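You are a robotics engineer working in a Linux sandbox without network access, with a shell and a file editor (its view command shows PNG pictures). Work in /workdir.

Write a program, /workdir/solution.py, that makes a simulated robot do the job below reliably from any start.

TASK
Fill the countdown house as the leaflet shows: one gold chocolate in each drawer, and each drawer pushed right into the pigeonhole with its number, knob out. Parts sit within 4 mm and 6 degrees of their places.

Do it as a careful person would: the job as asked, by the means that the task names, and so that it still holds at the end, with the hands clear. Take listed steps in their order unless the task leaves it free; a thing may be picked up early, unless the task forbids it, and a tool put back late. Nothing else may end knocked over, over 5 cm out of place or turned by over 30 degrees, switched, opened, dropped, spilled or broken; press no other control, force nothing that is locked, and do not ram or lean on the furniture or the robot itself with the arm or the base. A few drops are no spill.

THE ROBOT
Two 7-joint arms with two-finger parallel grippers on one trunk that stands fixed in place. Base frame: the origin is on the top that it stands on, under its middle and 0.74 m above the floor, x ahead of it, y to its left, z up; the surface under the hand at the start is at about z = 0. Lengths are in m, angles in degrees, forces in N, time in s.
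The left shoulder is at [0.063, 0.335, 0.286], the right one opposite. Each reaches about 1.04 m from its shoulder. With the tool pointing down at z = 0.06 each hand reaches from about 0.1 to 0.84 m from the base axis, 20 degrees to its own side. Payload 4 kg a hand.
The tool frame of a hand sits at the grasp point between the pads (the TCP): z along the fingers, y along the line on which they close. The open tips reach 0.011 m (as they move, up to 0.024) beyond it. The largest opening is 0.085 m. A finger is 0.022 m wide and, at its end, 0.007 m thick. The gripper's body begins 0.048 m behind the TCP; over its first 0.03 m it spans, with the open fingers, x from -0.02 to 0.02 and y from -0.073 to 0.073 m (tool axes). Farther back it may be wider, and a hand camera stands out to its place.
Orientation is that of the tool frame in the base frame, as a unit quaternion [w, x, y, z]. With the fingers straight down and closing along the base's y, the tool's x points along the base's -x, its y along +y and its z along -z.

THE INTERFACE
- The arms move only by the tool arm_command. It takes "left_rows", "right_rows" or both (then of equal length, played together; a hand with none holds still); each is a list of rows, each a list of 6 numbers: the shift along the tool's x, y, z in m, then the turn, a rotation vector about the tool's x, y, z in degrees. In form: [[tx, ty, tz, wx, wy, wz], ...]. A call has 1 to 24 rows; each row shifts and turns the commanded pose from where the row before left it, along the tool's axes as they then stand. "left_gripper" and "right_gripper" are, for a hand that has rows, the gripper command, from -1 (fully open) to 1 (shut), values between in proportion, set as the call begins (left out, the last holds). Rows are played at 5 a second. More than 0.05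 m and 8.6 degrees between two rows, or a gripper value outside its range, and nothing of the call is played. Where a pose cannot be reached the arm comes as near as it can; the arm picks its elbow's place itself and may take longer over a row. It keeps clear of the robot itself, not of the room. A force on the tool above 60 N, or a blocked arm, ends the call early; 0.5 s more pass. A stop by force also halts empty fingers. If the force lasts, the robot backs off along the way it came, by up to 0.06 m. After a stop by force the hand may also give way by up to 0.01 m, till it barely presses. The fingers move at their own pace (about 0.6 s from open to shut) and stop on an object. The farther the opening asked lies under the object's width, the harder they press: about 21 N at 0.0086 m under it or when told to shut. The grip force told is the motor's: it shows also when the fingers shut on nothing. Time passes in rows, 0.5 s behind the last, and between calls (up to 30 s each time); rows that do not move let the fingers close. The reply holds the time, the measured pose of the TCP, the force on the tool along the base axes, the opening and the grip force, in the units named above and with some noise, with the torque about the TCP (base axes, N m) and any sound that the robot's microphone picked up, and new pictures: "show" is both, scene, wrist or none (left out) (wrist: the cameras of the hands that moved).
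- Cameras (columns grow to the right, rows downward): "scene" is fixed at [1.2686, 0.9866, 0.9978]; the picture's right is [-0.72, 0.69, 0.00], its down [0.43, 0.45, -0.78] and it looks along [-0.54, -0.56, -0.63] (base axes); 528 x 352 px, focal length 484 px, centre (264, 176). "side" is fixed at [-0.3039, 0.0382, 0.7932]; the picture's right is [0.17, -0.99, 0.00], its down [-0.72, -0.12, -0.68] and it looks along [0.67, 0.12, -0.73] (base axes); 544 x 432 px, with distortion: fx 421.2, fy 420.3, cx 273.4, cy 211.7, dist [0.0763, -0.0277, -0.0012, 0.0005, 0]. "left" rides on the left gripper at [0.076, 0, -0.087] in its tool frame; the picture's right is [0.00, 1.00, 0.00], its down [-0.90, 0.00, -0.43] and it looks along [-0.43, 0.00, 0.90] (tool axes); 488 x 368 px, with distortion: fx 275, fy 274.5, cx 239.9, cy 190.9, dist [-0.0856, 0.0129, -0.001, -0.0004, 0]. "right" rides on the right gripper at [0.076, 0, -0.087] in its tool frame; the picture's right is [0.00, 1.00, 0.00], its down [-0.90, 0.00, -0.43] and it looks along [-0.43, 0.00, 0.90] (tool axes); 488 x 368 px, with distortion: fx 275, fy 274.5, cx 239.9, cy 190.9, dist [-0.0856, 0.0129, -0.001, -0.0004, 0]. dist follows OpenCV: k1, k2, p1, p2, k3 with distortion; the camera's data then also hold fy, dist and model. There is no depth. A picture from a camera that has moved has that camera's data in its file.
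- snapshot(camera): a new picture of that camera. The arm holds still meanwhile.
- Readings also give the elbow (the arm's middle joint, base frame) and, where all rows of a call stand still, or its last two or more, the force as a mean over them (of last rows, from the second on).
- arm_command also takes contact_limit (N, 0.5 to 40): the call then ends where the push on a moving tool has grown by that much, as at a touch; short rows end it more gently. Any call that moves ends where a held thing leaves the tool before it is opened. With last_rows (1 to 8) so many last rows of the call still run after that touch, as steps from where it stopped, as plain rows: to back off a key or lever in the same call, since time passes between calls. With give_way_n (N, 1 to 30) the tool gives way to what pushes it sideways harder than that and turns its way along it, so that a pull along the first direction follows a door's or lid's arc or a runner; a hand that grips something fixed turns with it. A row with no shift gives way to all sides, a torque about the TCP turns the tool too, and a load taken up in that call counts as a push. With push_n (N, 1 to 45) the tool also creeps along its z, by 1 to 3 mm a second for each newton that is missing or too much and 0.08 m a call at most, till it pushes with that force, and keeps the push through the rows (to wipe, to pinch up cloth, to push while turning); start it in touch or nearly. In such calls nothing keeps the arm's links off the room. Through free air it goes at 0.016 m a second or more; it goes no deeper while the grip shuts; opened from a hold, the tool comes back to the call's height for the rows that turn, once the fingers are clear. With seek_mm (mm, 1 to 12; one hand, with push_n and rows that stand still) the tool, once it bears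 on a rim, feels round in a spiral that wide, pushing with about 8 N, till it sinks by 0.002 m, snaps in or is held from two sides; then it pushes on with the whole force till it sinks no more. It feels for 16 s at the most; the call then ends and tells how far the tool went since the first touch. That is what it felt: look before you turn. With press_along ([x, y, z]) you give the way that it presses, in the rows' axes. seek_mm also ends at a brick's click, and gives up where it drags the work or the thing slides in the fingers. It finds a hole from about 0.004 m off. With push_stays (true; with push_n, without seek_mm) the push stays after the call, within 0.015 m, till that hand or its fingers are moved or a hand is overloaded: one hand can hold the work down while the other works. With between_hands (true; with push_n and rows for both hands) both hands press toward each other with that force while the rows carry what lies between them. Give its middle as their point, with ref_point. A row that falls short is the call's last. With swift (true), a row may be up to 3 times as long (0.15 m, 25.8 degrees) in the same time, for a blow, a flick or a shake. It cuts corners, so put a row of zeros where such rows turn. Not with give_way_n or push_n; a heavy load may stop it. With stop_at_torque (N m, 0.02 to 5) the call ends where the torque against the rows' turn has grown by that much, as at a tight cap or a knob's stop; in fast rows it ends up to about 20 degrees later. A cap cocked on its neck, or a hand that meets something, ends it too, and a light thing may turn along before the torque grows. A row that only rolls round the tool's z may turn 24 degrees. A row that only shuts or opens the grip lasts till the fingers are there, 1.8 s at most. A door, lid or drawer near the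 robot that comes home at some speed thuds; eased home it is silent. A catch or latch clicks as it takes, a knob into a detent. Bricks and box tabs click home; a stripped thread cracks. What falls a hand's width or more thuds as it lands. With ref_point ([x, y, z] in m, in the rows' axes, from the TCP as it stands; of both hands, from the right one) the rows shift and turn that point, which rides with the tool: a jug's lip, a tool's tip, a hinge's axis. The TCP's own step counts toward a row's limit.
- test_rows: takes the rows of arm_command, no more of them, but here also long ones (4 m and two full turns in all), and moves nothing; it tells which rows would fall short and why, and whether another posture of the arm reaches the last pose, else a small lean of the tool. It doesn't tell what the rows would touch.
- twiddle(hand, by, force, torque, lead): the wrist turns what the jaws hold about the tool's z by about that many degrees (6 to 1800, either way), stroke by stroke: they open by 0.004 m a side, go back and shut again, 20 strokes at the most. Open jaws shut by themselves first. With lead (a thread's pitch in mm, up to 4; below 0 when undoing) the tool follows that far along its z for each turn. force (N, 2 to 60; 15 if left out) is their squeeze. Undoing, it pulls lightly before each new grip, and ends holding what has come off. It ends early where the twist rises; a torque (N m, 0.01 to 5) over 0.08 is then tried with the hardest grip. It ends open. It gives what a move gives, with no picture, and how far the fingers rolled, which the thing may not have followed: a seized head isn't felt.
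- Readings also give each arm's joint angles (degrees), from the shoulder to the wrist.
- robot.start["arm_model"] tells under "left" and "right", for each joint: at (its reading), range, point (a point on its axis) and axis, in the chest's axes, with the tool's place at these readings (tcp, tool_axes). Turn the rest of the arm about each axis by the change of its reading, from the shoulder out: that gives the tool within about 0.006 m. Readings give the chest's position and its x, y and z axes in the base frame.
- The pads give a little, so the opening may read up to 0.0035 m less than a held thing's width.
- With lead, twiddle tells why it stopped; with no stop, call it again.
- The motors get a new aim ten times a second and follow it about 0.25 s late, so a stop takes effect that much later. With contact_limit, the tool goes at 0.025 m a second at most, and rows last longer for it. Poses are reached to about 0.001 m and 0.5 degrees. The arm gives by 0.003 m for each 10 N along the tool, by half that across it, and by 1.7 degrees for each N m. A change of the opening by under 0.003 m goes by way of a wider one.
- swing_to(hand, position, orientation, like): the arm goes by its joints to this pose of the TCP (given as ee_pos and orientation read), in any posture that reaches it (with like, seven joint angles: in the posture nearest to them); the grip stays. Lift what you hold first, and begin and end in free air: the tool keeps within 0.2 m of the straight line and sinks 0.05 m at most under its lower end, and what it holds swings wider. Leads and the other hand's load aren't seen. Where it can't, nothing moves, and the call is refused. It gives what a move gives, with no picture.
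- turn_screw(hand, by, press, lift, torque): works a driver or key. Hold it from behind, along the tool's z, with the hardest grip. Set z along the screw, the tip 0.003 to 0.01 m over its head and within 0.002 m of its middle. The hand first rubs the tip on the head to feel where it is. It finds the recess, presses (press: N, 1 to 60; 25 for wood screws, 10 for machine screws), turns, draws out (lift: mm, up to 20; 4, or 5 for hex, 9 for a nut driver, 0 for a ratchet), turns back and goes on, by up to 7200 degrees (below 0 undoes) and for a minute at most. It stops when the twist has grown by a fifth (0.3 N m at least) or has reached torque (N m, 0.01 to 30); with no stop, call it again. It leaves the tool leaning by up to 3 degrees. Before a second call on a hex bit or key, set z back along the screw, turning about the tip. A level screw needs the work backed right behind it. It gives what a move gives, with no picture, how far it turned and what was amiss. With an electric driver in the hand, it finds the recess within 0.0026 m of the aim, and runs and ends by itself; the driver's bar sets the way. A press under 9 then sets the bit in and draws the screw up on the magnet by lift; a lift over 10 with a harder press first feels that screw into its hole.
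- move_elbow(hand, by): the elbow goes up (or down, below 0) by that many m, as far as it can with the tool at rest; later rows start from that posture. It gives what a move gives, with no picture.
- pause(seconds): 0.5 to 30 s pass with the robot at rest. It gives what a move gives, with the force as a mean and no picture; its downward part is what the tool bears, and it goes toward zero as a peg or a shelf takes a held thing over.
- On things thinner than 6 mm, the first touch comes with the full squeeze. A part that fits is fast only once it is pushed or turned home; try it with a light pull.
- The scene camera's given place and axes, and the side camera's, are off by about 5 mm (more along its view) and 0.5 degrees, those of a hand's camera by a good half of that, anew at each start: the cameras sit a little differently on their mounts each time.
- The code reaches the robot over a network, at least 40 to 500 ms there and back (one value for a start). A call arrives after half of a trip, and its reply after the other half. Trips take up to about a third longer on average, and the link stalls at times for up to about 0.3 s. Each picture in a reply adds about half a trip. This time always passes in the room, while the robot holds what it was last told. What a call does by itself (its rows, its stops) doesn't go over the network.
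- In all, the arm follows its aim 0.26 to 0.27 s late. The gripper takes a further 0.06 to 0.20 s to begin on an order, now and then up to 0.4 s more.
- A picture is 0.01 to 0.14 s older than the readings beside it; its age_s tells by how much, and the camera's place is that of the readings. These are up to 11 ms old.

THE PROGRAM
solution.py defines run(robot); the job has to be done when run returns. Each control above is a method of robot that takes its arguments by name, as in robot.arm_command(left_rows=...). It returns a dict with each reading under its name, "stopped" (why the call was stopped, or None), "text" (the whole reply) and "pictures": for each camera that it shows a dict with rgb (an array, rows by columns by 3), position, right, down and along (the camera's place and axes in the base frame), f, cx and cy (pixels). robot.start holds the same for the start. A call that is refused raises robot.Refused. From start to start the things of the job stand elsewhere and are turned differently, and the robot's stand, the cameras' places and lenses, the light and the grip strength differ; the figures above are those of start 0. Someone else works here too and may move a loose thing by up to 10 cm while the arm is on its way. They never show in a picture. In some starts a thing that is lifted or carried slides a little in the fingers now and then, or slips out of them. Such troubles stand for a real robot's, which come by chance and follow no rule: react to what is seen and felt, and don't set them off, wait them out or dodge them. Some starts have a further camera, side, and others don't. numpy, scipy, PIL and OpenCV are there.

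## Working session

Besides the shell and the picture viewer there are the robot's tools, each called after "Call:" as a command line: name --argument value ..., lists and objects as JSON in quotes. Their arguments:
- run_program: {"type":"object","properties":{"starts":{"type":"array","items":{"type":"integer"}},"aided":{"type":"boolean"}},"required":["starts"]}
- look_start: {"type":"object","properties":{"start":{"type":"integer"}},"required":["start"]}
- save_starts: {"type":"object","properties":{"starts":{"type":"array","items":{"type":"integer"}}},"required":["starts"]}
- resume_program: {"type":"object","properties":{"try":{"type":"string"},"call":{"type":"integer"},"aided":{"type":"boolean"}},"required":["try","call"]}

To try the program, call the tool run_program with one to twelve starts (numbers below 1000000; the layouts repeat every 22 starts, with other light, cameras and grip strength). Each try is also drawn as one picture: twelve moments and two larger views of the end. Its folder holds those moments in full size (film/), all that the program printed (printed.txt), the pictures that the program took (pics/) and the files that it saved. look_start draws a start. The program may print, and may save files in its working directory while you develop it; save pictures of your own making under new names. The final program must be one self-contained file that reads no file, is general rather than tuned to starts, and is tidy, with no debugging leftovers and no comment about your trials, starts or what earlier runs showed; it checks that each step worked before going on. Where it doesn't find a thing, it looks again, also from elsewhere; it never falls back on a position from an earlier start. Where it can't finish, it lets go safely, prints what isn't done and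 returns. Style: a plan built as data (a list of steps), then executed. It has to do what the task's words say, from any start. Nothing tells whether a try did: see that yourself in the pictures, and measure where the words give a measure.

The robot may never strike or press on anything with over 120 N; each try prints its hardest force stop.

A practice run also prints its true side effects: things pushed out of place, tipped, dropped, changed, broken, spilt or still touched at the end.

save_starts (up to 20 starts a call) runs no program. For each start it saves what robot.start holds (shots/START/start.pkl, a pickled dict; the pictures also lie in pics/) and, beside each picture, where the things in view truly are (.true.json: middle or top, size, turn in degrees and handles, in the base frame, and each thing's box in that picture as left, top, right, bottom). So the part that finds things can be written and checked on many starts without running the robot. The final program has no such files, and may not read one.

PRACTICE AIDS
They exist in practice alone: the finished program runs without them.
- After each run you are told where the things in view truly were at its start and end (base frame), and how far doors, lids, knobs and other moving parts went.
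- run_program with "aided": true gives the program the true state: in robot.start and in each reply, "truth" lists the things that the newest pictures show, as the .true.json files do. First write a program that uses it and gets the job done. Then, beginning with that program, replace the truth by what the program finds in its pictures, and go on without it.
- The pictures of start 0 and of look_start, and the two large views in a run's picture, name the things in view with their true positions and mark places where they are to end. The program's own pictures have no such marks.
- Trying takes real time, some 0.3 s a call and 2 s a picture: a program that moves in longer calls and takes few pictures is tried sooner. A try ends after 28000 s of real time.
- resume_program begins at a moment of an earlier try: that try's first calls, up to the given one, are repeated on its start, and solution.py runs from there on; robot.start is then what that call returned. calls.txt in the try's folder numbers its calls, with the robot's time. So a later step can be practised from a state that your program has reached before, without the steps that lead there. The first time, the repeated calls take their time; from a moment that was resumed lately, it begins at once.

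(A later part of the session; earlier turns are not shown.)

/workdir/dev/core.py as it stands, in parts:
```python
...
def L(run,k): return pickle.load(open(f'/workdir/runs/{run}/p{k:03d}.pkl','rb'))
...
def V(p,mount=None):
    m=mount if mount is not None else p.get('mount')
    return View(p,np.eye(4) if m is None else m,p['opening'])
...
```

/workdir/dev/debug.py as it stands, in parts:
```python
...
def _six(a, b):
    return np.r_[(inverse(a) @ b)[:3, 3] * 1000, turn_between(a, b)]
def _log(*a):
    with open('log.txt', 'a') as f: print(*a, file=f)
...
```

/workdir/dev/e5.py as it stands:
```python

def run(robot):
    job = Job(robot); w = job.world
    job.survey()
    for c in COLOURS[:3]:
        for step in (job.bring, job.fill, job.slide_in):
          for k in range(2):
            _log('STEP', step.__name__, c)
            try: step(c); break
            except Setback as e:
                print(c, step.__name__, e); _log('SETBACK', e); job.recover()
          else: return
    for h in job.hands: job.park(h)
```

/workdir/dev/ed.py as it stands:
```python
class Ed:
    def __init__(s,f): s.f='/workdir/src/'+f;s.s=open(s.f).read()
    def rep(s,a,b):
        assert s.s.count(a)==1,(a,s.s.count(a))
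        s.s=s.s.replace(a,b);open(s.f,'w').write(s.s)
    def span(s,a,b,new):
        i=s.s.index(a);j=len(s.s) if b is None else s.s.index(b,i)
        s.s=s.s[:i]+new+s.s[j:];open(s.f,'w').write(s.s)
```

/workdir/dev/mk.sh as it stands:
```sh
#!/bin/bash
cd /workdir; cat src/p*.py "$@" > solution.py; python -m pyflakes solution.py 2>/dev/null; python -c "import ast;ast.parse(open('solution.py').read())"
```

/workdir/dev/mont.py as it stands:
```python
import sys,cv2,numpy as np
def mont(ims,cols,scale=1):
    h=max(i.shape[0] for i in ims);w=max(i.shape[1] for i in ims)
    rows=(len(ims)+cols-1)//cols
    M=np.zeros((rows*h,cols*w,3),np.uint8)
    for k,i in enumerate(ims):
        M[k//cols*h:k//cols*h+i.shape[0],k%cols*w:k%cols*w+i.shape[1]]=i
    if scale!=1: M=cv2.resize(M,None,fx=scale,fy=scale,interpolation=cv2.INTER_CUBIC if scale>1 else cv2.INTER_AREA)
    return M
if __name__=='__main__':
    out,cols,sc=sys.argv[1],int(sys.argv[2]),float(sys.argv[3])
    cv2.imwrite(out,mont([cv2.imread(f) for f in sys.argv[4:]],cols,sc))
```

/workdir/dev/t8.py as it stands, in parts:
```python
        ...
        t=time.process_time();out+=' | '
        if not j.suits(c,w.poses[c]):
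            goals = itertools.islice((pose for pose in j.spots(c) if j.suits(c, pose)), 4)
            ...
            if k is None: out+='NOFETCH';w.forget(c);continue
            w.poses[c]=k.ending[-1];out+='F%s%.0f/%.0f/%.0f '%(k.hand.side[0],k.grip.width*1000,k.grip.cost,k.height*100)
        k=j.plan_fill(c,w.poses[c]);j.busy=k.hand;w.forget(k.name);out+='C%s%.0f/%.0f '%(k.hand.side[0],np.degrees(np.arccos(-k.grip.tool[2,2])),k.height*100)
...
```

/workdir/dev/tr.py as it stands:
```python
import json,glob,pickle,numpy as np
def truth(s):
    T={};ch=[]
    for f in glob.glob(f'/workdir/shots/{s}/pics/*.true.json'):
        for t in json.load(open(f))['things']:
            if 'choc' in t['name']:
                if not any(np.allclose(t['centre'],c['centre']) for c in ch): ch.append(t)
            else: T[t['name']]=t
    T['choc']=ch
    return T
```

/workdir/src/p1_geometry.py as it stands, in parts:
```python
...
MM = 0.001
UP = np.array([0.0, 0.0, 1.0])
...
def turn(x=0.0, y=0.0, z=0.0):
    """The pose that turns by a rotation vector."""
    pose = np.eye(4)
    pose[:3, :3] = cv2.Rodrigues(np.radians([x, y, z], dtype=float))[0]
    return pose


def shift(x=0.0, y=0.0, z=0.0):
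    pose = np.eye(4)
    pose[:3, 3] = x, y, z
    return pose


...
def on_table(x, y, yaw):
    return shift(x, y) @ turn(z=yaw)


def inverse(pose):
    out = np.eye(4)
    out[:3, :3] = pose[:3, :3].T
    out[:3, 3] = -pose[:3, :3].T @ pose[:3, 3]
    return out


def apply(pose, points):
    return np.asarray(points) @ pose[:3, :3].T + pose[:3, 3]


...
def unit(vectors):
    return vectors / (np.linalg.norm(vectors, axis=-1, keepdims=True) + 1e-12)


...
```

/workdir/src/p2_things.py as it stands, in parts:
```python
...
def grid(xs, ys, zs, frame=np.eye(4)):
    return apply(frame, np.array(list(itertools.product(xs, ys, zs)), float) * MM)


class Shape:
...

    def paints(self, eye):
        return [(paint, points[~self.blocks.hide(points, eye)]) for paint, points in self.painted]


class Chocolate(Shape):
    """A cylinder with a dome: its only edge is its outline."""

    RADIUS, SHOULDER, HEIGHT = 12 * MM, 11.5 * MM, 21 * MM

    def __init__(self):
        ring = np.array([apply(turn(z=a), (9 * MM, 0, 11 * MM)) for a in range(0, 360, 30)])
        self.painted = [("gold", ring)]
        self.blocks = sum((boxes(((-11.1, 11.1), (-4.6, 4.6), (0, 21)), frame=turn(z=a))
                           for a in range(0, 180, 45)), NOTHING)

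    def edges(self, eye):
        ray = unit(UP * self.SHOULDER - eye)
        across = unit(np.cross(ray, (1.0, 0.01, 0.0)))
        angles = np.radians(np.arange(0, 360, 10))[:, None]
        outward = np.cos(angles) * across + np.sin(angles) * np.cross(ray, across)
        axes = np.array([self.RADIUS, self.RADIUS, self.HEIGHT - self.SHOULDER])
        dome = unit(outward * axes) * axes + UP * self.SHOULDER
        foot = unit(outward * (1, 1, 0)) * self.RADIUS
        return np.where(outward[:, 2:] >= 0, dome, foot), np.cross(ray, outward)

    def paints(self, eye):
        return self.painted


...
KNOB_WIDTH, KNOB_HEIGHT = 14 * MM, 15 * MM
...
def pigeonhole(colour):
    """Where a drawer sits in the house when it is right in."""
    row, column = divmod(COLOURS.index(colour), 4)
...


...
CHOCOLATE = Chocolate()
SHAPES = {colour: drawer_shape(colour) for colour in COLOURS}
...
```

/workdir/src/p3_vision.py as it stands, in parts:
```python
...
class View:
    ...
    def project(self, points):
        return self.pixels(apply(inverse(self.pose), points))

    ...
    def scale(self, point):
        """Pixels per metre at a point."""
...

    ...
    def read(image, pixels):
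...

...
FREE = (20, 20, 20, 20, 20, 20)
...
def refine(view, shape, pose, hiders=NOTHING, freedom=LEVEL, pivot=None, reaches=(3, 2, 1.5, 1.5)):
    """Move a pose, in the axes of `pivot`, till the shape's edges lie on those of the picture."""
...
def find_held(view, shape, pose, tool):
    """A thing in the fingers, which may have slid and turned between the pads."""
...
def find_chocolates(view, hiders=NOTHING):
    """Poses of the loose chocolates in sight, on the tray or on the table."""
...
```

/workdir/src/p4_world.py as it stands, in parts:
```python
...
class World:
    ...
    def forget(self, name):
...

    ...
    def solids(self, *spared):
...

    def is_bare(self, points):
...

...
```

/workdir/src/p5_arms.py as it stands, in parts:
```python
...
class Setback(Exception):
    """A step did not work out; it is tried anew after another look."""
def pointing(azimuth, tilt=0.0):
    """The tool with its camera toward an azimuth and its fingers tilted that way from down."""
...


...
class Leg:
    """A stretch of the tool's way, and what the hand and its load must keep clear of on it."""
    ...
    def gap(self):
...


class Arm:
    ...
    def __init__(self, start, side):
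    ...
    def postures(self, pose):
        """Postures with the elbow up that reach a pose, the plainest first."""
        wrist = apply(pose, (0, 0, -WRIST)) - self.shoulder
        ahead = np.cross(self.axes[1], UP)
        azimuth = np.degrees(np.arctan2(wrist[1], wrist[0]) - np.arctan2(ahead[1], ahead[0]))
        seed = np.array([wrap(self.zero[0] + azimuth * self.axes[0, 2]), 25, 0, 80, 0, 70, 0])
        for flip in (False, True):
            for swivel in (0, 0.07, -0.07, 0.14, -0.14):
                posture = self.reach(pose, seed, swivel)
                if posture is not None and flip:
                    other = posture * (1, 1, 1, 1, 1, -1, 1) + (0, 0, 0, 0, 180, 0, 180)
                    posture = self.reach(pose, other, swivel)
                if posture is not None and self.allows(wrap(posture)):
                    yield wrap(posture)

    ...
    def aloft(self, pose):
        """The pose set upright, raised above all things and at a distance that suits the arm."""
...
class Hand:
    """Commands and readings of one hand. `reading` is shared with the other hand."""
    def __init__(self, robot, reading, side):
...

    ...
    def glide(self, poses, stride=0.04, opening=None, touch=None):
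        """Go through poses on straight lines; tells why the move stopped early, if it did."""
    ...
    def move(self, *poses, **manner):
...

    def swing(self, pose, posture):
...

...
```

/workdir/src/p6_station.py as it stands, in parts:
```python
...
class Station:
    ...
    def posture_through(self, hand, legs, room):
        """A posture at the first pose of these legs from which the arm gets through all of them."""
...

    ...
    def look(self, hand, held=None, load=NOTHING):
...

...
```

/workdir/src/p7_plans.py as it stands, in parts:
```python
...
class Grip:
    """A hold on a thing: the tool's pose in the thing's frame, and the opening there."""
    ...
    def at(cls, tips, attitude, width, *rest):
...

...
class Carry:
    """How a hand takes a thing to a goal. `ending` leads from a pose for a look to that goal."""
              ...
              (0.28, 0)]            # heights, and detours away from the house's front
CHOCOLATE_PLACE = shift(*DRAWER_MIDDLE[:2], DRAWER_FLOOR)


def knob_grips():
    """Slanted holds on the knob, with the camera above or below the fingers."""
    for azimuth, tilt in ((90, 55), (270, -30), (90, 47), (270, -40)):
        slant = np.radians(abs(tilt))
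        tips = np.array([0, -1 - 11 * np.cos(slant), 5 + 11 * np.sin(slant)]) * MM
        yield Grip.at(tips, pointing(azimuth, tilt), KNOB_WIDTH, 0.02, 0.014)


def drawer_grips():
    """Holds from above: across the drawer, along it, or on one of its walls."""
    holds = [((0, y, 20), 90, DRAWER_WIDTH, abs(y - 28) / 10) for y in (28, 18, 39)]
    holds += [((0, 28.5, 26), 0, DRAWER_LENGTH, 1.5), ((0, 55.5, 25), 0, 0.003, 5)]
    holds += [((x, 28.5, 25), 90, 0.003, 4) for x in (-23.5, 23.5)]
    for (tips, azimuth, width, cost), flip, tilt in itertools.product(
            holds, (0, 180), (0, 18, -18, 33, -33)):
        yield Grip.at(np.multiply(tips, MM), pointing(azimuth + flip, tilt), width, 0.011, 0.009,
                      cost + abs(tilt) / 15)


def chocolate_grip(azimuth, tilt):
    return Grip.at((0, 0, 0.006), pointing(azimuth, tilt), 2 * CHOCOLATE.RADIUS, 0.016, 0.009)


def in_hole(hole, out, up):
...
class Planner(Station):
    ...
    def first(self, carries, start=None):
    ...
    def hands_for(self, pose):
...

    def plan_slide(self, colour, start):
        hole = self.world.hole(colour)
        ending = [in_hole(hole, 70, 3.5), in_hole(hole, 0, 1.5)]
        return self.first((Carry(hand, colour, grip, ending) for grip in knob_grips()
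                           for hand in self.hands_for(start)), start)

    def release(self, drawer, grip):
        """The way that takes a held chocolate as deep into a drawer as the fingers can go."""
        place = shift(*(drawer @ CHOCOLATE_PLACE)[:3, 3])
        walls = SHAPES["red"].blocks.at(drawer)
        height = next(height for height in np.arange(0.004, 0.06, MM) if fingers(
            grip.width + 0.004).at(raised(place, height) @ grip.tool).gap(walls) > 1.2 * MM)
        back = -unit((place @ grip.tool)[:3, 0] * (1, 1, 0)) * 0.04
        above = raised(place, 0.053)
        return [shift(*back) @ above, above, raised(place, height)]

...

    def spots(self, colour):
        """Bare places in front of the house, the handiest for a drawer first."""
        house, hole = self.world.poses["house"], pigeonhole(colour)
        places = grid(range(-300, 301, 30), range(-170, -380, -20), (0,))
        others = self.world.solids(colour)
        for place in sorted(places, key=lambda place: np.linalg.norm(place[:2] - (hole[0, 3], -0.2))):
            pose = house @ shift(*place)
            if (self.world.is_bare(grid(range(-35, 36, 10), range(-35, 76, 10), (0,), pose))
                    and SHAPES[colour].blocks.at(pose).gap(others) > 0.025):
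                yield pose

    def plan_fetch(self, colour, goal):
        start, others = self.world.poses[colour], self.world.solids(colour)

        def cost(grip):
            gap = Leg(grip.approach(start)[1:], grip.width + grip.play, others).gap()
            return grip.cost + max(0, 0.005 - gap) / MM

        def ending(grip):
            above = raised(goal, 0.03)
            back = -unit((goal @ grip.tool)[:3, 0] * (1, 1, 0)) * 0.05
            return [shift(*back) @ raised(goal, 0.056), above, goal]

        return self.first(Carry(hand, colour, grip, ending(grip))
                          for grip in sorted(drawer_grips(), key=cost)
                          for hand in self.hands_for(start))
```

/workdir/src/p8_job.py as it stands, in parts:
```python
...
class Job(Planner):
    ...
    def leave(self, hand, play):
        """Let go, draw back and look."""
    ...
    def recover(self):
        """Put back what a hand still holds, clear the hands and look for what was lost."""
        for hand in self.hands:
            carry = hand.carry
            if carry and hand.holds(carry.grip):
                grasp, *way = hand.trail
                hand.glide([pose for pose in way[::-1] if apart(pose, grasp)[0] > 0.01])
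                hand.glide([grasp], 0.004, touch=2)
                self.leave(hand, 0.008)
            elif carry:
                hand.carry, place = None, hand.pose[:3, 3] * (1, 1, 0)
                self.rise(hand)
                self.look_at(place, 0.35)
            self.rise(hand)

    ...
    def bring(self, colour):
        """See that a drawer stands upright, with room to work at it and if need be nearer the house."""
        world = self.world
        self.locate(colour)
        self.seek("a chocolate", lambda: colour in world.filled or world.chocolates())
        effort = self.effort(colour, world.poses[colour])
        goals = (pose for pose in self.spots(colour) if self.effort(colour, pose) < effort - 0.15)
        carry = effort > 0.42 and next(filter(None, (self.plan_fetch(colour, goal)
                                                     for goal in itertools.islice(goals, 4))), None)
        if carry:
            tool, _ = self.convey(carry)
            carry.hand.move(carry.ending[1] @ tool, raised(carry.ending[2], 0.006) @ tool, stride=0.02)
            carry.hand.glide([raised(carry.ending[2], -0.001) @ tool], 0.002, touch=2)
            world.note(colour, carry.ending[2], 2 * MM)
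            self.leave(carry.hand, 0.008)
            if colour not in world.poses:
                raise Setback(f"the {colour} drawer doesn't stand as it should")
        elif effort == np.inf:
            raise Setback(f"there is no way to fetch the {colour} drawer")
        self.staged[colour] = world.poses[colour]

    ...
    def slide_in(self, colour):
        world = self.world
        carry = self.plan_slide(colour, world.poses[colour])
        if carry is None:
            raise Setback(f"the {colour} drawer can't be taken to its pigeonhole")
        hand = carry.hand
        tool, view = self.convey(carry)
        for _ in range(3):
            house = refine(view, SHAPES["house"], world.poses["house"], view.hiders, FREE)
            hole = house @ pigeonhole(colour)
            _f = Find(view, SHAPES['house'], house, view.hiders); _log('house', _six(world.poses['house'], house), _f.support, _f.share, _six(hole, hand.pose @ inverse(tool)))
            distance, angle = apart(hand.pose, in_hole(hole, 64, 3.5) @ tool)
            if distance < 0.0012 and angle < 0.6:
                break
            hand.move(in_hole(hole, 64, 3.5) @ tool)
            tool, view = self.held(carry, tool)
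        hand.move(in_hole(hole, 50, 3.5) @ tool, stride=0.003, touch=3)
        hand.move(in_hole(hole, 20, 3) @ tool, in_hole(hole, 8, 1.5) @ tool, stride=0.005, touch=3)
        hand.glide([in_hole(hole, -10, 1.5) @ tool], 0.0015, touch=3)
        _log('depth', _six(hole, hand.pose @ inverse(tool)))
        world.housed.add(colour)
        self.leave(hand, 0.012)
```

View /workdir/dev/a.png

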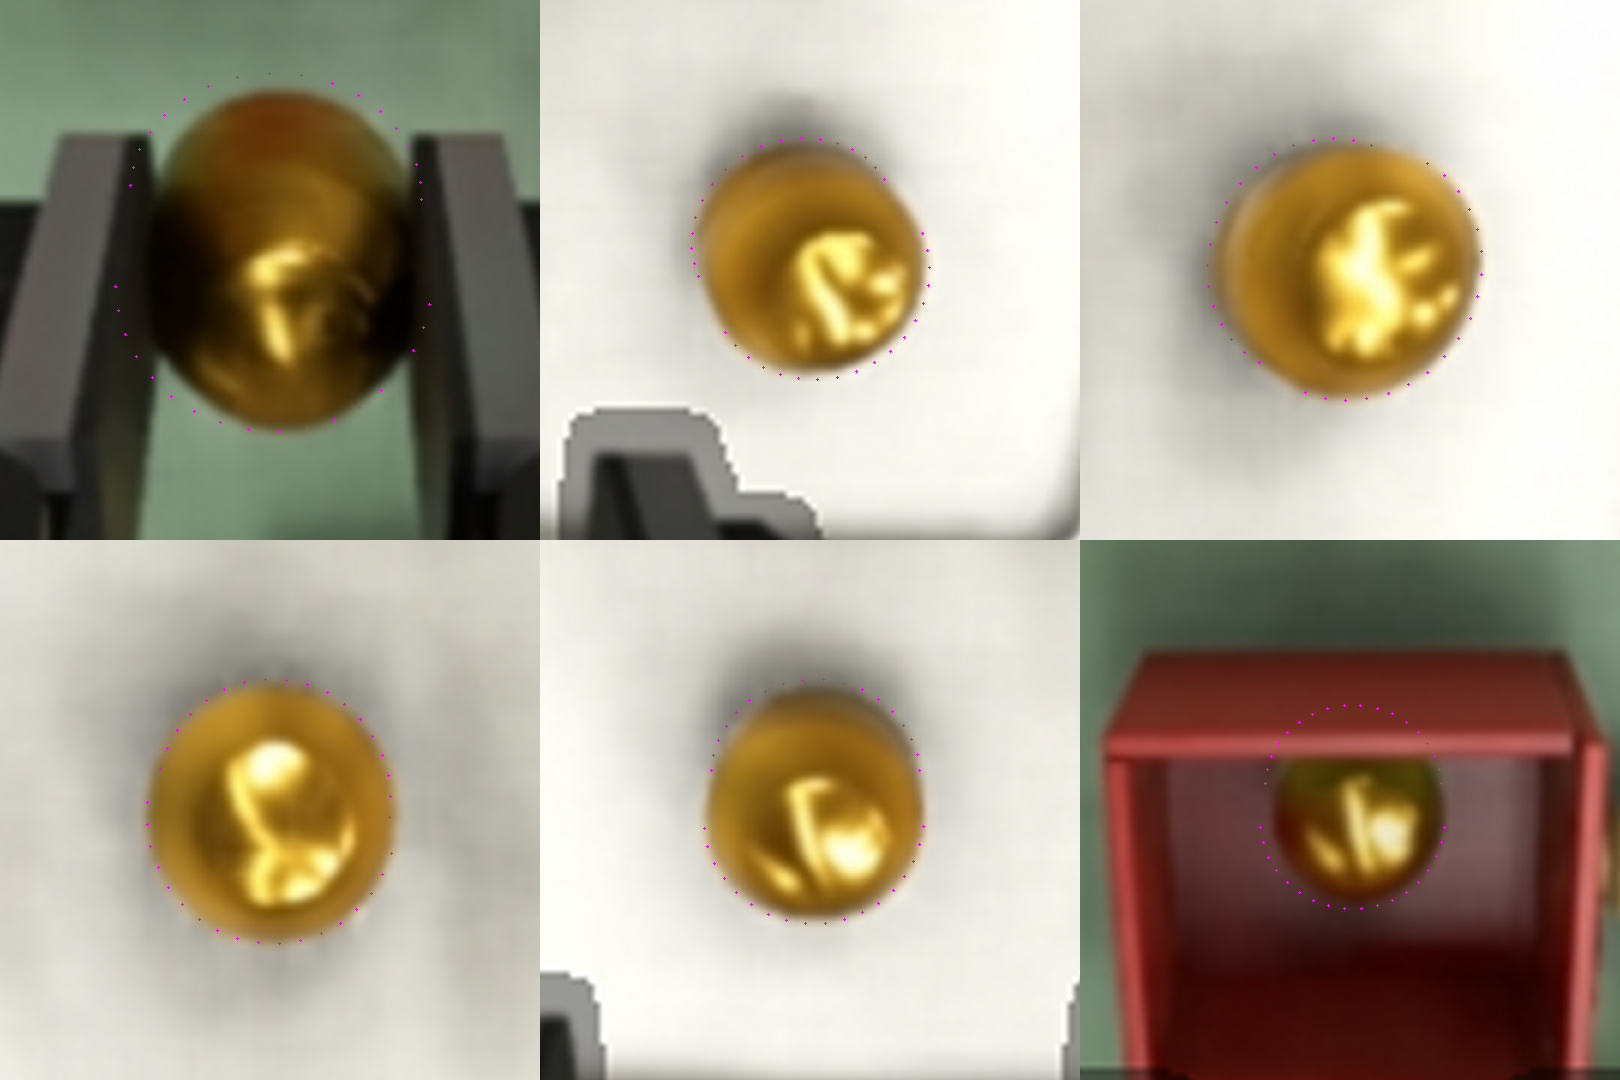

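```bash
cd /workdir/dev; export OMP_NUM_THREADS=1; cat > v3.py <<'E'
exec(open('/workdir/dev/core.py').read())
from scipy.optimize import least_squares
# outline points from pictures, fit a lathe profile through support functions
obs=[]
def outline(v,T,held=False):
    c=v.project(apply(T,(0,0,.01)));sc=v.scale(apply(T,(0,0,.01)))
    pts=[]
    for a in np.radians(np.arange(0,360,8)):
        d=np.array([np.cos(a),np.sin(a)]);r=np.arange(.007*sc,.0165*sc,.1);P=(c+d*r[:,None]).astype(np.float32)
        col=cv2.remap(v.image,P[None,:,0],P[None,:,1],cv2.INTER_CUBIC)[0]
        b=col[:,2];g=np.gradient(b)*(b<col[-1,2]+5)
        if col[-1].sum()<330 or not v.read(v.clear,P).all() and not held: continue
        if held and abs(d[0])>.62: continue
        g[:int(len(g)*.25)]=0
        pts.append(P[g.argmax()])
    return np.array(pts)
p=L('008_start1',13);v=V(p);T=p['tool']@inverse(chocolate_grip(0,0).tool);obs.append((v,T,outline(v,T,True)))
for run,k in (('008_start1',12),('008_start1',10),('008_start1',11),('007_start1',9)):
    v=V(L(run,k))
    for P in find_chocolates(v): obs.append((v,P,outline(v,P)))
Z=np.array([0,2,5,8,11,14,17,19.5,21])*MM
A=np.radians(np.arange(0,360,6))
def hull(v,T,r):
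    P=np.array([[ri*np.cos(a),ri*np.sin(a),z] for ri,z in zip(r,Z) for a in A]);return v.project(apply(T,P))
D=np.array([np.cos(np.radians(np.arange(0,360,3))),np.sin(np.radians(np.arange(0,360,3)))])
def f(x):
    r=x[:9]*MM;out=[]
    for i,(v,T,pts) in enumerate(obs):
        if len(pts)<8: continue
        h=(hull(v,shift(*x[9+2*i:11+2*i]*MM)@T,r)@D).max(0);out.append((pts@D-h).max(1))
    return np.r_[np.concatenate(out),0.15*np.diff(np.diff(x[:9])/np.diff(Z/MM)),0.02*x[9:]]
x=least_squares(f,np.r_[11,11.3,11.3,11.3,11,10,8,5,1,np.zeros(2*len(obs))],loss='soft_l1',f_scale=.3,diff_step=None).x
print(x[:9],x[9:],np.std(f(x)),[len(o[2]) for o in obs])
E
python v3.py
```

```text
[11.62 11.75 11.75 11.85 11.92 10.5   7.76  4.29  2.23] [ 1.58 -0.56  0.36 -0.09  0.4   0.04  0.13 -0.2   0.42 -0.39 -0.7   2.57  0.38  0.19  0.09  0.13  0.29 -0.09  0.9  -0.56] 0.5087345569524263 [19, 45, 45, 45, 45, 30, 45, 42, 45, 45]
```

```bash
cd /workdir/dev; export OMP_NUM_THREADS=1; python - <<'E'
from ed import Ed
e=Ed('p2_things.py')
e.span('    RADIUS, SHOULDER, HEIGHT','    def __init__(self):\n        ring','''    RADIUS, HEIGHT = 12 * MM, 21 * MM
    PROFILE = np.array([(11.7, 0), (11.9, 11), (11.4, 12.6), (10.5, 14), (9.3, 15.5), (7.8, 17),
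                        (6.1, 18.3), (4.3, 19.5), (1.8, 20.7)]) * MM        # radii and heights

''')
e.rep('ray = unit(UP * self.SHOULDER - eye)','ray = unit(UP * self.HEIGHT / 2 - eye)')
e.span('        axes = np.array([self.RADIUS','    def paints(self, eye):\n        return self.painted\n','''        rings = unit(outward * (1, 1, 0))[:, None] * self.PROFILE[:, :1] + UP * self.PROFILE[:, 1:]
        outermost = (rings * outward[:, None]).sum(axis=2).argmax(axis=1)
        return rings[np.arange(len(rings)), outermost], np.cross(ray, outward)

''')
e=Ed('p5_arms.py')
e.rep('(0, 0.07, -0.07, 0.14, -0.14)','(0, 0.07, -0.07, 0.14, -0.14, 0.21, -0.21)')
e=Ed('p7_plans.py')
e.span('def knob_grips():','def drawer_grips','''def knob_grip(azimuth, tilt):
    slant = np.radians(abs(tilt))
    tips = np.array([0, -1 - 11 * np.cos(slant), 5 + 11 * np.sin(slant)]) * MM
    return Grip.at(tips, pointing(azimuth, tilt), KNOB_WIDTH, 0.02, 0.014)


''')
e.rep('(0, 0, 0.006), pointing','(0, 0, 0.005), pointing')
e.span('    def plan_slide(','    def release(','''    def plan_slide(self, colour, start):
        """The steeper the hold on the knob, the sooner the camera would meet the house."""
        hole = self.world.hole(colour)
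        return self.first((Carry(hand, colour, knob_grip(90, tilt),
                                 [in_hole(hole, 70, 3.5), in_hole(hole, out, 1.5)])
                           for tilt, out in ((55, 0), (47, 0), (41, 12), (35, 20))
                           for hand in self.hands_for(start)), start)

''')
e.span('    def spots(','    def plan_fetch(','''    def spots(self, colour):
        """Bare places in front of the house, the handiest for a drawer first."""
        house, hole = self.world.poses["house"], pigeonhole(colour)
        spots = itertools.product(np.arange(-0.3, 0.31, 0.03), np.arange(-0.17, -0.38, -0.02), (0, 35, -35))
        others = self.world.solids(colour)
        for spot in sorted(spots, key=lambda spot: np.hypot(spot[0] - hole[0, 3], spot[1] + 0.2)
                           + abs(spot[2]) * MM):
            pose = house @ on_table(*spot)
            if (self.world.is_bare(grid(range(-35, 36, 10), range(-35, 76, 10), (0,), pose))
                    and SHAPES[colour].blocks.at(pose).gap(others) > 0.025):
                yield pose

''')
e.span('    def plan_fetch(','        start, others','''    def plan_staging(self, colour):
        """A carry that takes a drawer to where the rest takes less effort, if there is one."""
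        effort = self.effort(colour, self.world.poses[colour])
        if effort < 0.42:
            return None
        goals = (pose for pose in self.spots(colour) if self.effort(colour, pose) < effort - 0.15)
        return next(filter(None, (self.plan_fetch(colour, goal) for goal in itertools.islice(goals, 4))),
                    None)

    def plan_fetch(self, colour, goal):
''')
e=Ed('p8_job.py')
e.span('        effort = self.effort(','        if carry:\n            tool','''        carry = self.plan_staging(colour)
''')
e.rep('elif effort == np.inf:','elif self.effort(colour, world.poses[colour]) == np.inf:')
s=open('t8.py').read()
a=s.index("        if not j.suits");b=s.index("            w.poses[c]=k.ending")
s=s[:a]+'''        k=j.plan_staging(c)
        if k is None and j.effort(c,w.poses[c])==np.inf: out+='NOFETCH';w.forget(c);continue
        if k:
'''+s[b:]
open('t8.py','w').write(s)
E
cat > v4.py <<'E'
exec(open('/workdir/dev/core.py').read())
p=L('008_start1',13);v=V(p);T=p['tool']@shift(z=.030)@turn(x=180)
f=find_held(v,CHOCOLATE,T,p['tool']);print((inverse(T)@f.pose)[:3,3]*1000,f.support,f.share)
E
python v4.py
(python t8.py 11 13 3 5 4 10 20 15 1 2 6 7  > o1.txt 2>&1 & python t8.py 12 14 17 18 19 21 8 9 > o2.txt 2>&1; wait); cat o1.txt o2.txt
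```

```text
[-1.78 -0.36 -0.35] 0.9333333333333333 0.4166666666666667
11: | Fr50/0/6 Cr0/2 Sr35/2 3s | Fr50/0/6 Cr0/2 Sr35/2 3s | Fr50/0/6 Cr0/2 Sr41/2 2s | Fr50/0/6 Cr0/2 Sr35/2 2s | Fr50/0/2 Cr0/2 Sr35/2 2s | Fr50/0/2 Cr0/2 Sr41/2 3s | Fr50/0/2 Cr0/2 Sr41/2 2s | Fr50/0/2 Cr0/2 Sr41/2 2s
13: | Fr50/0/6 Cl0/2 Sr41/2 16s | Fr50/0/2 Cl0/6 Sr35/2 9s | Cl0/2 Sr47/2 10s | Fr50/0/6 Cl0/2 Sr35/2 7s | Fr50/0/2 Cl0/2 Sr55/2 8s | Fr50/0/2 Cl0/6 Sr47/2 12s | Fr50/0/2 Cr14/6 Sr47/2 8s | Fr50/0/2 Cr14/2 Sr35/2 6s
3: | Cr0/6 Sr35/2 31s | Fr50/0/2 Cr0/6 Sl41/6 3s | Fr50/1/2 Cl0/2 Sl55/2 1s | Fr50/0/6 Cl0/2 Sl55/2 1s | Cl0/2 Sl55/2 1s | Fr50/0/2 Cr0/2 Sl55/2 2s | Fr50/0/2 Cr0/2 Sl55/2 2s | Fr50/0/2 Cr0/2 Sl55/2 2s
5: | Fr50/1/6 Cl0/2 Sr35/2 2s | Fr50/1/6 Cr0/2 Sr35/2 2s | Fr50/1/6 Cr0/2 Sr35/2 2s | Fr57/2/6 Cr0/2 Sr35/2 3s | Cr0/2 Sl55/2 1s | Fr50/0/2 Cl0/2 Sl55/2 1s | Fr50/0/2 Cl0/2 Sl55/2 1s | Fr50/1/2 Cr0/2 Sr35/2 2s
4: | Cr0/10 Sr35/2 30s | Fr50/0/2 Cr0/6 Sl35/6 2s | Fr50/1/2 Cl0/2 Sl41/2 1s | Fr57/2/6 Cl0/2 Sl41/2 2s | Cl0/2 Sl55/2 1s | Fr50/0/2 Cl0/2 Sl55/2 1s | Fr50/0/2 Cr0/2 Sl55/2 1s | Fr50/0/2 Cr0/2 Sl55/2 2s
10: | Fr50/0/6 Cl0/2 Sl55/2 1s | Fr57/2/2 Cl0/2 Sl55/2 1s | Fr50/1/28 Cl0/2 Sr41/2 1s | Fr50/1/10 Cr0/2 Sr41/2 1s | Cr0/2 Sl55/2 1s | Fr50/0/2 Cl0/2 Sl55/2 1s | Fr50/1/2 Cr0/2 Sr41/2 2s | Fr50/1/2 Cr0/2 Sr41/2 2s
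20: | Fr50/0/6 Cl0/2 Sl55/2 2s | Fr50/0/6 Cl0/2 Sl55/2 1s | Fr50/0/6 Cl0/2 Sl55/2 3s | Fr50/0/6 Cl0/2 Sl55/2 1s | Cr0/2 Sl55/2 2s | Fr50/0/2 Cr0/2 Sl55/2 2s | Fr50/0/2 Cr0/2 Sl55/2 1s | Fr50/0/2 Cr0/2 Sl55/2 1s
15: | Fr50/0/6 Cl0/2 Sl55/2 1s | Fr50/0/6 Cl0/2 Sl55/2 1s | Fr50/0/6 Cl0/2 Sl55/2 1s | Fr57/2/6 Cl0/2 Sr35/2 3s | Cr0/2 Sl35/2 2s | Fr50/0/2 Cr0/2 Sl55/2 2s | Fr50/0/2 Cr0/2 Sl55/2 2s | Fr50/0/2 Cr0/2 Sr35/2 2s
1: | Fr50/1/6 Cl0/2 Sr35/2 2s | Fr50/1/6 Cr0/2 Sr35/2 1s | Cr0/2 Sl55/2 1s | Fr50/0/6 Cr0/6 Sl55/2 2s | Cr0/2 Sl55/2 3s | Fr50/0/2 Cr0/2 Sl55/2 1s | Fr50/0/2 Cr0/2 Sl55/2 1s | Fr50/0/2 Cr0/2 Sl55/2 1s
2: | Fr50/0/6 Cl0/6 Sl35/2 2s | Fr50/0/2 Cl0/2 Sl35/2 2s | Cr0/2 Sl41/2 3s | Fr50/0/6 Cr0/6 Sl55/2 2s | Cr0/2 Sl55/2 2s | Cr0/2 Sl55/2 2s | Fr50/0/2 Cr0/2 Sl55/2 1s | Fr50/0/2 Cr0/2 Sl55/2 2s
6: | Fr50/0/6 Cl0/2 Sr35/2 1s | Fr50/0/6 Cr0/2 Sl55/2 1s | Cr0/2 Sl41/2 3s | Fr50/0/6 Cr0/2 Sl55/2 2s | Fr50/0/2 Cr0/2 Sl55/2 2s | Fr50/0/2 Cr0/2 Sl55/2 1s | Fr50/0/2 Cr0/2 Sl55/2 1s | Fr50/0/2 Cr14/2 Sl55/2 1s
7: | Cr14/6 Sl47/2 18s | Fr50/0/6 Cl0/2 Sl35/2 2s | Cr0/2 Sl41/2 3s | Fr50/0/6 Cr0/2 Sl55/2 2s | Cr0/2 Sl55/2 2s | Fr50/0/2 Cr0/2 Sl55/2 2s | Fr50/0/2 Cr0/2 Sl55/2 1s | Fr50/0/2 Cr0/2 Sl55/2 1s
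12: | Fr50/0/6 Cl0/2 Sl55/2 1s | Fr50/0/2 Cl0/2 Sl55/6 2s | Fr50/1/6 Cr0/6 Sl47/2 2s | Fr57/2/6 Cr0/2 Sl55/2 3s | Cl0/2 Sl55/2 1s | Fr50/0/2 Cl0/2 Sl55/2 1s | Fr50/0/2 Cr0/2 Sl55/2 2s | Fr50/0/2 Cr0/2 Sl55/2 1s
14: | Fr50/0/2 Cl0/6 Sl41/2 1s | Fr50/0/6 Cl0/2 Sl55/2 1s | Cr0/2 Sl55/2 3s | Fr50/0/6 Cr0/6 Sl55/2 2s | Fr50/0/2 Cr0/2 Sl47/2 3s | Cr0/2 Sl55/2 2s | Fr50/0/2 Cr0/2 Sl55/2 2s | Fr50/0/2 Cr14/2 Sl55/2 2s
17: | Fr50/0/6 Cl0/2 Sl55/2 1s | Fr50/0/6 Cl0/6 Sl35/2 2s | Fr50/1/2 Cr0/2 Sl35/2 3s | Fr50/0/6 Cr0/2 Sl55/2 2s | Cr0/2 Sl41/2 3s | Fr50/0/2 Cr0/2 Sl55/2 2s | Fr50/0/2 Cr0/2 Sl55/2 2s | Fr50/0/2 Cr0/2 Sl55/2 1s
18: | Fr50/0/6 Cl0/6 Sl55/2 1s | Fr50/0/6 Cl0/6 Sl55/2 1s | Fr50/1/2 Cl0/2 Sl35/2 1s | Fr50/0/6 Cl0/6 Sl55/2 1s | Cl0/2 Sl35/2 2s | Fr50/0/2 Cl0/2 Sl55/2 1s | Fr50/0/2 Cr0/2 Sl55/2 2s | Fr50/0/2 Cr0/2 Sl55/2 1s
19: | Cr0/6 Sl55/2 37s | Fr50/0/2 Cl0/2 Sl55/2 1s | Cr0/2 Sl55/2 3s | Fr50/0/6 Cr0/2 Sl55/2 2s | Cr0/2 Sl55/2 3s | Fr50/0/2 Cr0/2 Sl55/2 2s | Fr50/0/2 Cr0/2 Sl55/2 1s | Fr50/0/2 Cr0/2 Sl55/2 1s
21: | Fr50/0/6 Cl0/2 Sl55/2 2s | Fr50/0/6 Cl0/2 Sl55/2 1s | Cl0/2 Sl41/2 2s | Fr50/0/6 Cl0/2 Sl55/2 1s | Cr0/2 Sl55/2 3s | Fr50/0/2 Cr0/2 Sl55/2 2s | Fr50/0/2 Cr0/2 Sl55/2 2s | Fr50/0/2 Cr0/2 Sl55/2 1s
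8: | Fr50/0/6 Cl0/2 Sl55/2 2s | Fr57/2/6 Cl0/6 Sl55/2 1s | Cl0/2 Sl47/2 2s | Fr57/2/6 Cl0/2 Sl55/2 2s | Fr50/1/2 Cr0/2 Sl55/2 3s | Fr50/0/2 Cr0/2 Sl55/2 2s | Fr50/1/2 Cr0/2 Sl55/2 2s | Fr57/2/2 Cr0/2 Sl55/2 2s
9: | Fr50/0/6 Cl0/2 Sl55/2 2s | Fr50/0/2 Cl0/2 Sl55/2 6s | Fr50/0/2 Cl0/2 Sl55/2 1s | Fr50/0/2 Cl0/6 Sl55/2 1s | Cl0/2 Sl55/2 1s | Cr0/2 Sr41/2 3s | Fr50/0/2 Cr0/2 Sl55/2 1s | Fr50/0/2 Cr0/2 Sl55/2 1s
```

```bash
cd /workdir/dev; export OMP_NUM_THREADS=1; python - <<'E'
from ed import Ed
e=Ed('p7_plans.py')
e.rep('    def release(','''    def plan_push(self, colour):
        """A hand, its posture, and its way for pushing a drawer home with open fingers round the knob."""
        hole = self.world.hole(colour)
        for slant, hand in itertools.product(((90, 55), (90, 47), (270, -30), (270, -40)),
                                             sorted(self.hands, key=lambda hand: hand is not self.busy)):
            way = [in_hole(hole, out, up) @ knob_grip(*slant).tool for out, up in ((75, 30), (45, 0), (-1, 0))]
            room = self.room(hand, colour)
            legs = [Leg([hand.arm.aloft(way[0])] + way, PUSH_OPENING, room, 0)]
            if legs[0].gap() >= 0 and (posture := self.posture_through(hand, legs, room)) is not None:
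                return hand, posture, knob_grip(*slant), way
        raise Setback(f"no hand can push the {colour} drawer home")

    def release(''')
e.rep('CHOCOLATE_PLACE = ','PUSH_OPENING = 0.022\nCHOCOLATE_PLACE = ')
e=Ed('p8_job.py')
e.span('        hand.move(in_hole(hole, 20, 3)',None,'''        hand.move(in_hole(hole, 25, 2.5) @ tool, stride=0.005, touch=3)
        out = -(inverse(world.hole(colour)) @ carry.ending[-1])[1, 3] / MM
        hand.glide([in_hole(hole, out + 8, 1.5) @ tool], 0.005, touch=3)
        hand.glide([in_hole(hole, out if out > 1 else -8, 1.5) @ tool], 0.002, touch=3)
        _log('depth', _six(hole, hand.pose @ inverse(tool)))
        world.housed.add(colour)
        self.leave(hand, 0.012)

    def push_home(self, colour):
        hand, posture, grip, way = self.plan_push(colour)
        self.swing(hand, hand.arm.aloft(way[0]), posture)
        hand.move(way[0], opening=PUSH_OPENING)
        view = self.look(hand)
        house = refine(view, SHAPES["house"], self.world.poses["house"], view.hiders, FREE)
        hole = house @ pigeonhole(colour)
        hand.move(in_hole(hole, 45, 0) @ grip.tool)
        hand.glide([in_hole(hole, 5, 0) @ grip.tool], 0.005, touch=3)
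        hand.glide([in_hole(hole, -8, 0) @ grip.tool], 0.002, touch=3)
        _log('pushed', _six(hole, hand.pose @ inverse(grip.tool)))
        hand.move(*way[1::-1])
        self.look(hand)
''')
s=open('debug.py').read()
s+='''_oldglide = Hand.glide
def _glide(self, poses, *a, **k):
    r = _oldglide(self, poses, *a, **k)
    with open('log.txt', 'a') as f: print('          err', _six(poses[-1], self.pose), k.get('touch', ''), file=f)
    return r
Hand.glide = _glide
'''
open('debug.py','w').write(s)
s=open('e5.py').read().replace('COLOURS[:3]','COLOURS[:5]').replace('job.slide_in)','job.slide_in, job.push_home)');open('e5.py','w').write(s)
E
./mk.sh dev/debug.py dev/e5.py
```

```text
(no output)
```

Call:
run_program --starts '[1]' --aided true

```text
start 1: the program ran to its end; ended at 592 s after 269 calls; force stops 0; side effects: cd sweet2 broken; picture: runs/009_start1/film.png
truly, at the start (base frame, m): countdown house middle [0.224, -0.126, 0.109], turned 128.0 degrees; red little drawer middle [0.569, -0.312, 0.021], turned 138.0 degrees; gold chocolate middle [0.316, 0.136, 0.015], turned 125.0 degrees; orange little drawer middle [0.616, -0.12, 0.021], turned 132.0 degrees; gold chocolate middle [0.285, 0.18, 0.015], turned 165.0 degrees; yellow little drawer middle [0.454, -0.072, 0.021], turned 137.0 degrees; gold chocolate middle [0.253, 0.224, 0.015], turned -155.0 degrees; green little drawer middle [0.778, -0.282, 0.021], turned 131.0 degrees; gold chocolate middle [0.222, 0.268, 0.015], turned -115.0 degrees; teal little drawer middle [0.483, -0.17, 0.021], turned 134.0 degrees; gold chocolate middle [0.27, 0.103, 0.015], turned -75.0 degrees; blue little drawer middle [0.534, -0.241, 0.021], turned 127.0 degrees; gold chocolate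 middle [0.239, 0.147, 0.015], turned -35.0 degrees; purple little drawer middle [0.684, -0.18, 0.021], turned 127.0 degrees; gold chocolate middle [0.208, 0.191, 0.015], turned 5.0 degrees; pink little drawer middle [0.697, -0.393, 0.021], turned 114.0 degrees
truly, at the end (base frame, m): countdown house middle [0.224, -0.126, 0.109], turned 128.0 degrees; red little drawer middle [0.301, -0.175, 0.107], turned 128.0 degrees; gold chocolate middle [0.25, -0.139, 0.101], turned 112.0 degrees; orange little drawer middle [0.266, -0.13, 0.107], turned 128.0 degrees; gold chocolate middle [0.223, -0.087, 0.101], turned 153.0 degrees; yellow little drawer middle [0.23, -0.084, 0.107], turned 128.0 degrees; gold chocolate middle [0.284, 0.128, 0.015], turned -155.0 degrees; green little drawer middle [0.195, -0.038, 0.107], turned 128.0 degrees; gold chocolate middle [0.222, 0.268, 0.015], turned -115.0 degrees; teal little drawer middle [0.483, -0.17, 0.021], turned 134.0 degrees; gold chocolate middle [0.293, -0.18, 0.101], turned -82.0 degrees; blue little drawer middle [0.534, -0.241, 0.021], turned 127.0 degrees; gold chocolate middle [0.18, -0.047, 0.101], turned -41.0 degrees; purple little drawer middle [0.684, -0.18, 0.021], turned 127.0 degrees; gold chocolate middle [0.208, 0.191, 0.015], turned 5.0 degrees; pink little drawer middle [0.697, -0.393, 0.021], turned 114.0 degrees
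teal fill the grip on chocolate 2 failed
teal fill chocolate 2 is no longer where it was
```

```bash
cd /workdir/runs/009_start1; sed -n '/STEP fill teal/,$p' log.txt | cut -c1-200; echo; grep -E "held|house|depth|pushed|release|STEP|open 2[0-3]\.. [0-9][0-9]N" log.txt | cut -c1-150 | uniq -w 3
```

```text
STEP fill teal
    564.7s cpu 33 left 10 [491.9 192.2 342.1] [ 15.  20.  -3.  76.   1.  84. 124.]  open 22.5 0N [0.5, 0.3, 1.1]  
          err [-1.   0.3 -2.1  0.2  0.1  0. ] 
    571.6s cpu 33 left swing [402.2 335.5 450.1] [  5.   4.   7.  76.  -0. 100.   2.] [ 5. -0.  5.  0. -0. -0.  1.] open 22.5 0N [0.0, -0.1, -0.4]  
    575.5s cpu 33 right swing [239.8 186.  339.4] [72. 34.  3. 54. -1. 93. 64.] [-1.  0. -2. -0.  1.  0. -1.] open 27.4 0N [-0.2, -0.4, 0.5]  
    577.5s cpu 33 right 7 [253.4 224.3  95.5] [72. 48.  3. 72. -2. 60. 65.]  open 39.7 0N [0.3, 0.3, 0.5]  
          err [ 1.1  0.2 -0.5  0.   0.1  0.1] 
  view 56 right
    580.8s cpu 34 right 2 [255.5 223.3  33.2] [71. 54.  2. 74. -2. 52. 65.]  open 39.7 0N [0.4, 0.5, 0.3]  
          err [-1.4  1.1 -0.2  0.   0.1  0.1] 4
    582.2s cpu 34 right 2 [255.6 223.1  34.4] [71. 53.  2. 74. -2. 52. 65.]  open 15.1 0N [0.6, 0.2, 0.6]  
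    583.4s cpu 34 right 2 [255.6 223.   34.4] [71. 53.  2. 74. -2. 52. 65.]  open 39.6 0N [-0.1, 0.6, -0.5]  
SETBACK the grip on chocolate 2 failed
    585.8s cpu 34 right 9 [241.9 183.6 339.6] [72. 33.  4. 55. -2. 92. 65.]  open 39.6 0N [-0.4, 0.2, -1.1]  
          err [ 0.  -1.4  0.4 -0.  -0.1 -0. ] 
STEP fill teal
    587.1s cpu 34 right swing [239.9 186.  340.3] [72. 34.  4. 54. -2. 92. 64.] [-0.  0. -1. -0.  1.  0. -0.] open 39.6 0N [-0.5, -0.3, 0.4]  
    589.0s cpu 34 right 7 [254.  223.7  93.9] [72. 49.  2. 72. -2. 60. 65.]  open 39.6 0N [0.4, 0.9, 0.1]  
          err [-0.   0.3  1.1 -0.  -0.1  0.1] 
  view 57 right
SETBACK chocolate 2 is no longer where it was
    592.2s cpu 34 right 8 [240.  185.9 340.6] [71. 33.  2. 54. -2. 92. 64.]  open 39.6 0N [-0.5, 0.2, -0.1]  
          err [ 0.   0.3 -0.6  0.2  0.4  0. ] 

STEP bring red
held [-0.6  1.7 -0.3  0.8  0.2 -0.1] 0.8524590163934426 0.6421052631578947 0.8181818
STEP fill red
    164.9s cpu 13 right 2 [270.8 103.7  33.6] [66. 43.  3. 99. -4. 38. 67.]  open 21.3 17N [-0.1, 0.1, -0.3]  
held [ 1.3 -0.4 -1.6  0.  -0.  -0. ] 0.8823529411764706 0.4722222222222222 0.75
    170.2s cpu 14 right 2 [353.1 -59.7  85.3] [ 43.  30.   2. 114.  -2.  36.  87.]  open 21.3 18N [-1.4, 0.8, 0.1]  
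release [   0.3   28.2   31.2    0.1   -0.  -127.3]
STEP slide_in red
held [-0.2  0.9 -0.4  0.4  0.1 -0.6] 0.9489795918367347 0.9607843137254902 0.9444444
house [ 0.7 -0.2  0.6  0.1 -0.1 -0.1] 0.96 0.33783783783783783 [ -0.2 -69.6   3.4   0.7   0.2  -0.6]
held [ 0.  -0.1  0.2 -0.   0.   0. ] 0.9591836734693877 0.9607843137254902 0.9444444
house [ 1.  -0.3  0.7  0.1 -0.1 -0.1] 0.95 0.3389830508474576 [  0.6 -62.8   3.7  -0.1   0.1  -0.1]
held [-0.3 -0.1 -0.4  0.  -0.  -0.1] 0.9489795918367347 0.9607843137254902 0.9444444
house [ 0.6 -0.3  0.5  0.1 -0.1 -0.1] 0.8979591836734694 0.33220338983050846 [ -0.7 -64.4   3.6  -0.1   0.1  -0.2]
depth [ -0.1 -19.6   2.5  -0.1  -0.1  -0.1]
STEP push_home red
pushed [ 0.6  1.8  0.2  0.4 -0.  -0. ]
STEP bring orange
held [-0.1  0.5 -3.1 -0.1 -0.4  0.2] 1.0 0.5894736842105263 0.85
STEP fill orange
    296.6s cpu 19 right 2 [317.  136.5  32.6] [63. 48.  4. 88. -4. 44. 69.]  open 22.1 18N [0.0, 0.8, 0.3]  
held [ 1.8 -0.3 -0.5 -0.  -0.   0. ] 1.0 0.5 0.875
    301.8s cpu 19 right 2 [369.7 -12.8  85.3] [ 47.  34.   2. 105.  -2.  41.  84.]  open 22.1 18N [0.3, -0.3, -0.3]  
release [   0.3   28.1   37.9   -0.3   -0.1 -127.3]
STEP slide_in orange
held [-0.4  0.2  3.2  0.2  0.4  0.8] 0.9680851063829787 0.9215686274509803 1.0
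house [-0.4 -0.4  0.2 -0.2  0.3  0.3] 0.9831460674157303 0.6033898305084746 [ -3.3 -69.4   6.4   0.6   0.2   0.6]
held [ 0.4  1.1  0.2  0.2 -0.1 -0.1] 0.9680851063829787 0.9215686274509803 1.0
house [0.  1.1 1.  0.  0.2 0.4] 0.9647058823529412 0.576271186440678 [  0.1 -64.7   2.9  -0.4  -0.1  -0.2]
depth [-0.5  0.9  0.8  0.   0.2 -0. ]
STEP push_home orange
pushed [-0.3  0.6 -0.2  0.1  0.1 -0.1]
STEP bring yellow
    379.4s cpu 24 right 2 [284.7 180.8  32.8] [67. 51.  2. 82. -2. 48. 73.]  open 20.5 16N [0.3, 0.2, 0.0]  
held [ 2.5 -1.6 -2.  -0.  -0.  -0. ] 0.9375 0.4444444444444444 1.0
    385.3s cpu 24 right 2 [446.7 -74.7  87.6] [ 32.  36.  -1. 101.   0.  43. 104.]  open 20.5 17N [0.5, 0.0, 0.3]  
release [  -0.4   27.7   30.3    0.3   -0.3 -137.1]
STEP slide_in yellow
held [ 0.3  3.2  0.1  0.6  0.3 -0.6] 1.0 0.9411764705882353 1.0
house [-0.7 -0.6  0.3 -0.3  0.2  0.2] 0.9590643274853801 0.5796610169491525 [ -0.5 -65.3   1.7   0.8   0.1  -0.7]
held [-0.1 -0.3  0.  -0.1  0.1  0. ] 0.9895833333333334 0.9411764705882353 1.0
house [-0.6 -0.   0.7 -0.1  0.3  0.2] 0.9473684210526315 0.5796610169491525 [ -1.  -64.    3.9  -0.3   0.1  -0.1]
depth [ 0.2  0.4  1.2 -0.1  0.1  0.3]
STEP push_home yellow
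pushed [-0.7  1.9 -0.3 -0.1  0.   0.3]
STEP bring green
held [-0.1  1.2 -0.5  0.2  0.1 -0.1] 0.9444444444444444 0.5684210526315789 0.85
STEP fill green
    500.1s cpu 29 right 2 [240.4 146.9  33.8] [71. 46.  3. 93. -3. 42. 61.]  open 20.9 17N [0.1, -0.7, -0.6]  
held [ 1.5 -0.6 -3.8 -0.  -0.   0. ] 0.875 0.4444444444444444 1.0
    504.9s cpu 29 right 2 [329.7  33.7  88.2] [ 54.  35.   2. 103.  -1.  42.  75.]  open 20.9 16N [-0.7, 0.7, -1.2]  
release [  -0.3   29.2   31.5   -0.1   -0.1 -127. ]
STEP slide_in green
held [-0.4  1.7  0.3  0.6  0.2  1.2] 0.9680851063829787 0.9215686274509803 1.0
house [ 0.3 -2.1 -0.  -0.8  0.1 -0. ] 0.9291338582677166 0.42474916387959866 [ -0.6 -66.2   2.6   1.7   0.2   1. ]
held [ 0.1  0.4  0.4 -0.   0.1 -0.1] 0.9680851063829787 0.9215686274509803 0.9722222
house [-0.4 -0.6  1.3 -0.1  0.3  0.3] 0.9327731092436975 0.4006734006734007 [  0.  -65.7   4.3  -0.8  -0.2  -0.5]
held [ 0.1 -0.4 -0.2  0.   0.1  0. ] 0.9680851063829787 0.9215686274509803 1.0
house [-1.1 -0.5  1.5  0.2  0.6  0.5] 0.9256198347107438 0.4074074074074074 [  0.5 -63.9   3.6  -0.2  -0.2   0. ]
depth [ 0.2  0.7  1.2  0.4 -0.2 -0.1]
STEP push_home green
pushed [-0.3  1.8  0.5  0.2 -0.2  0. ]
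STEP bring teal
```

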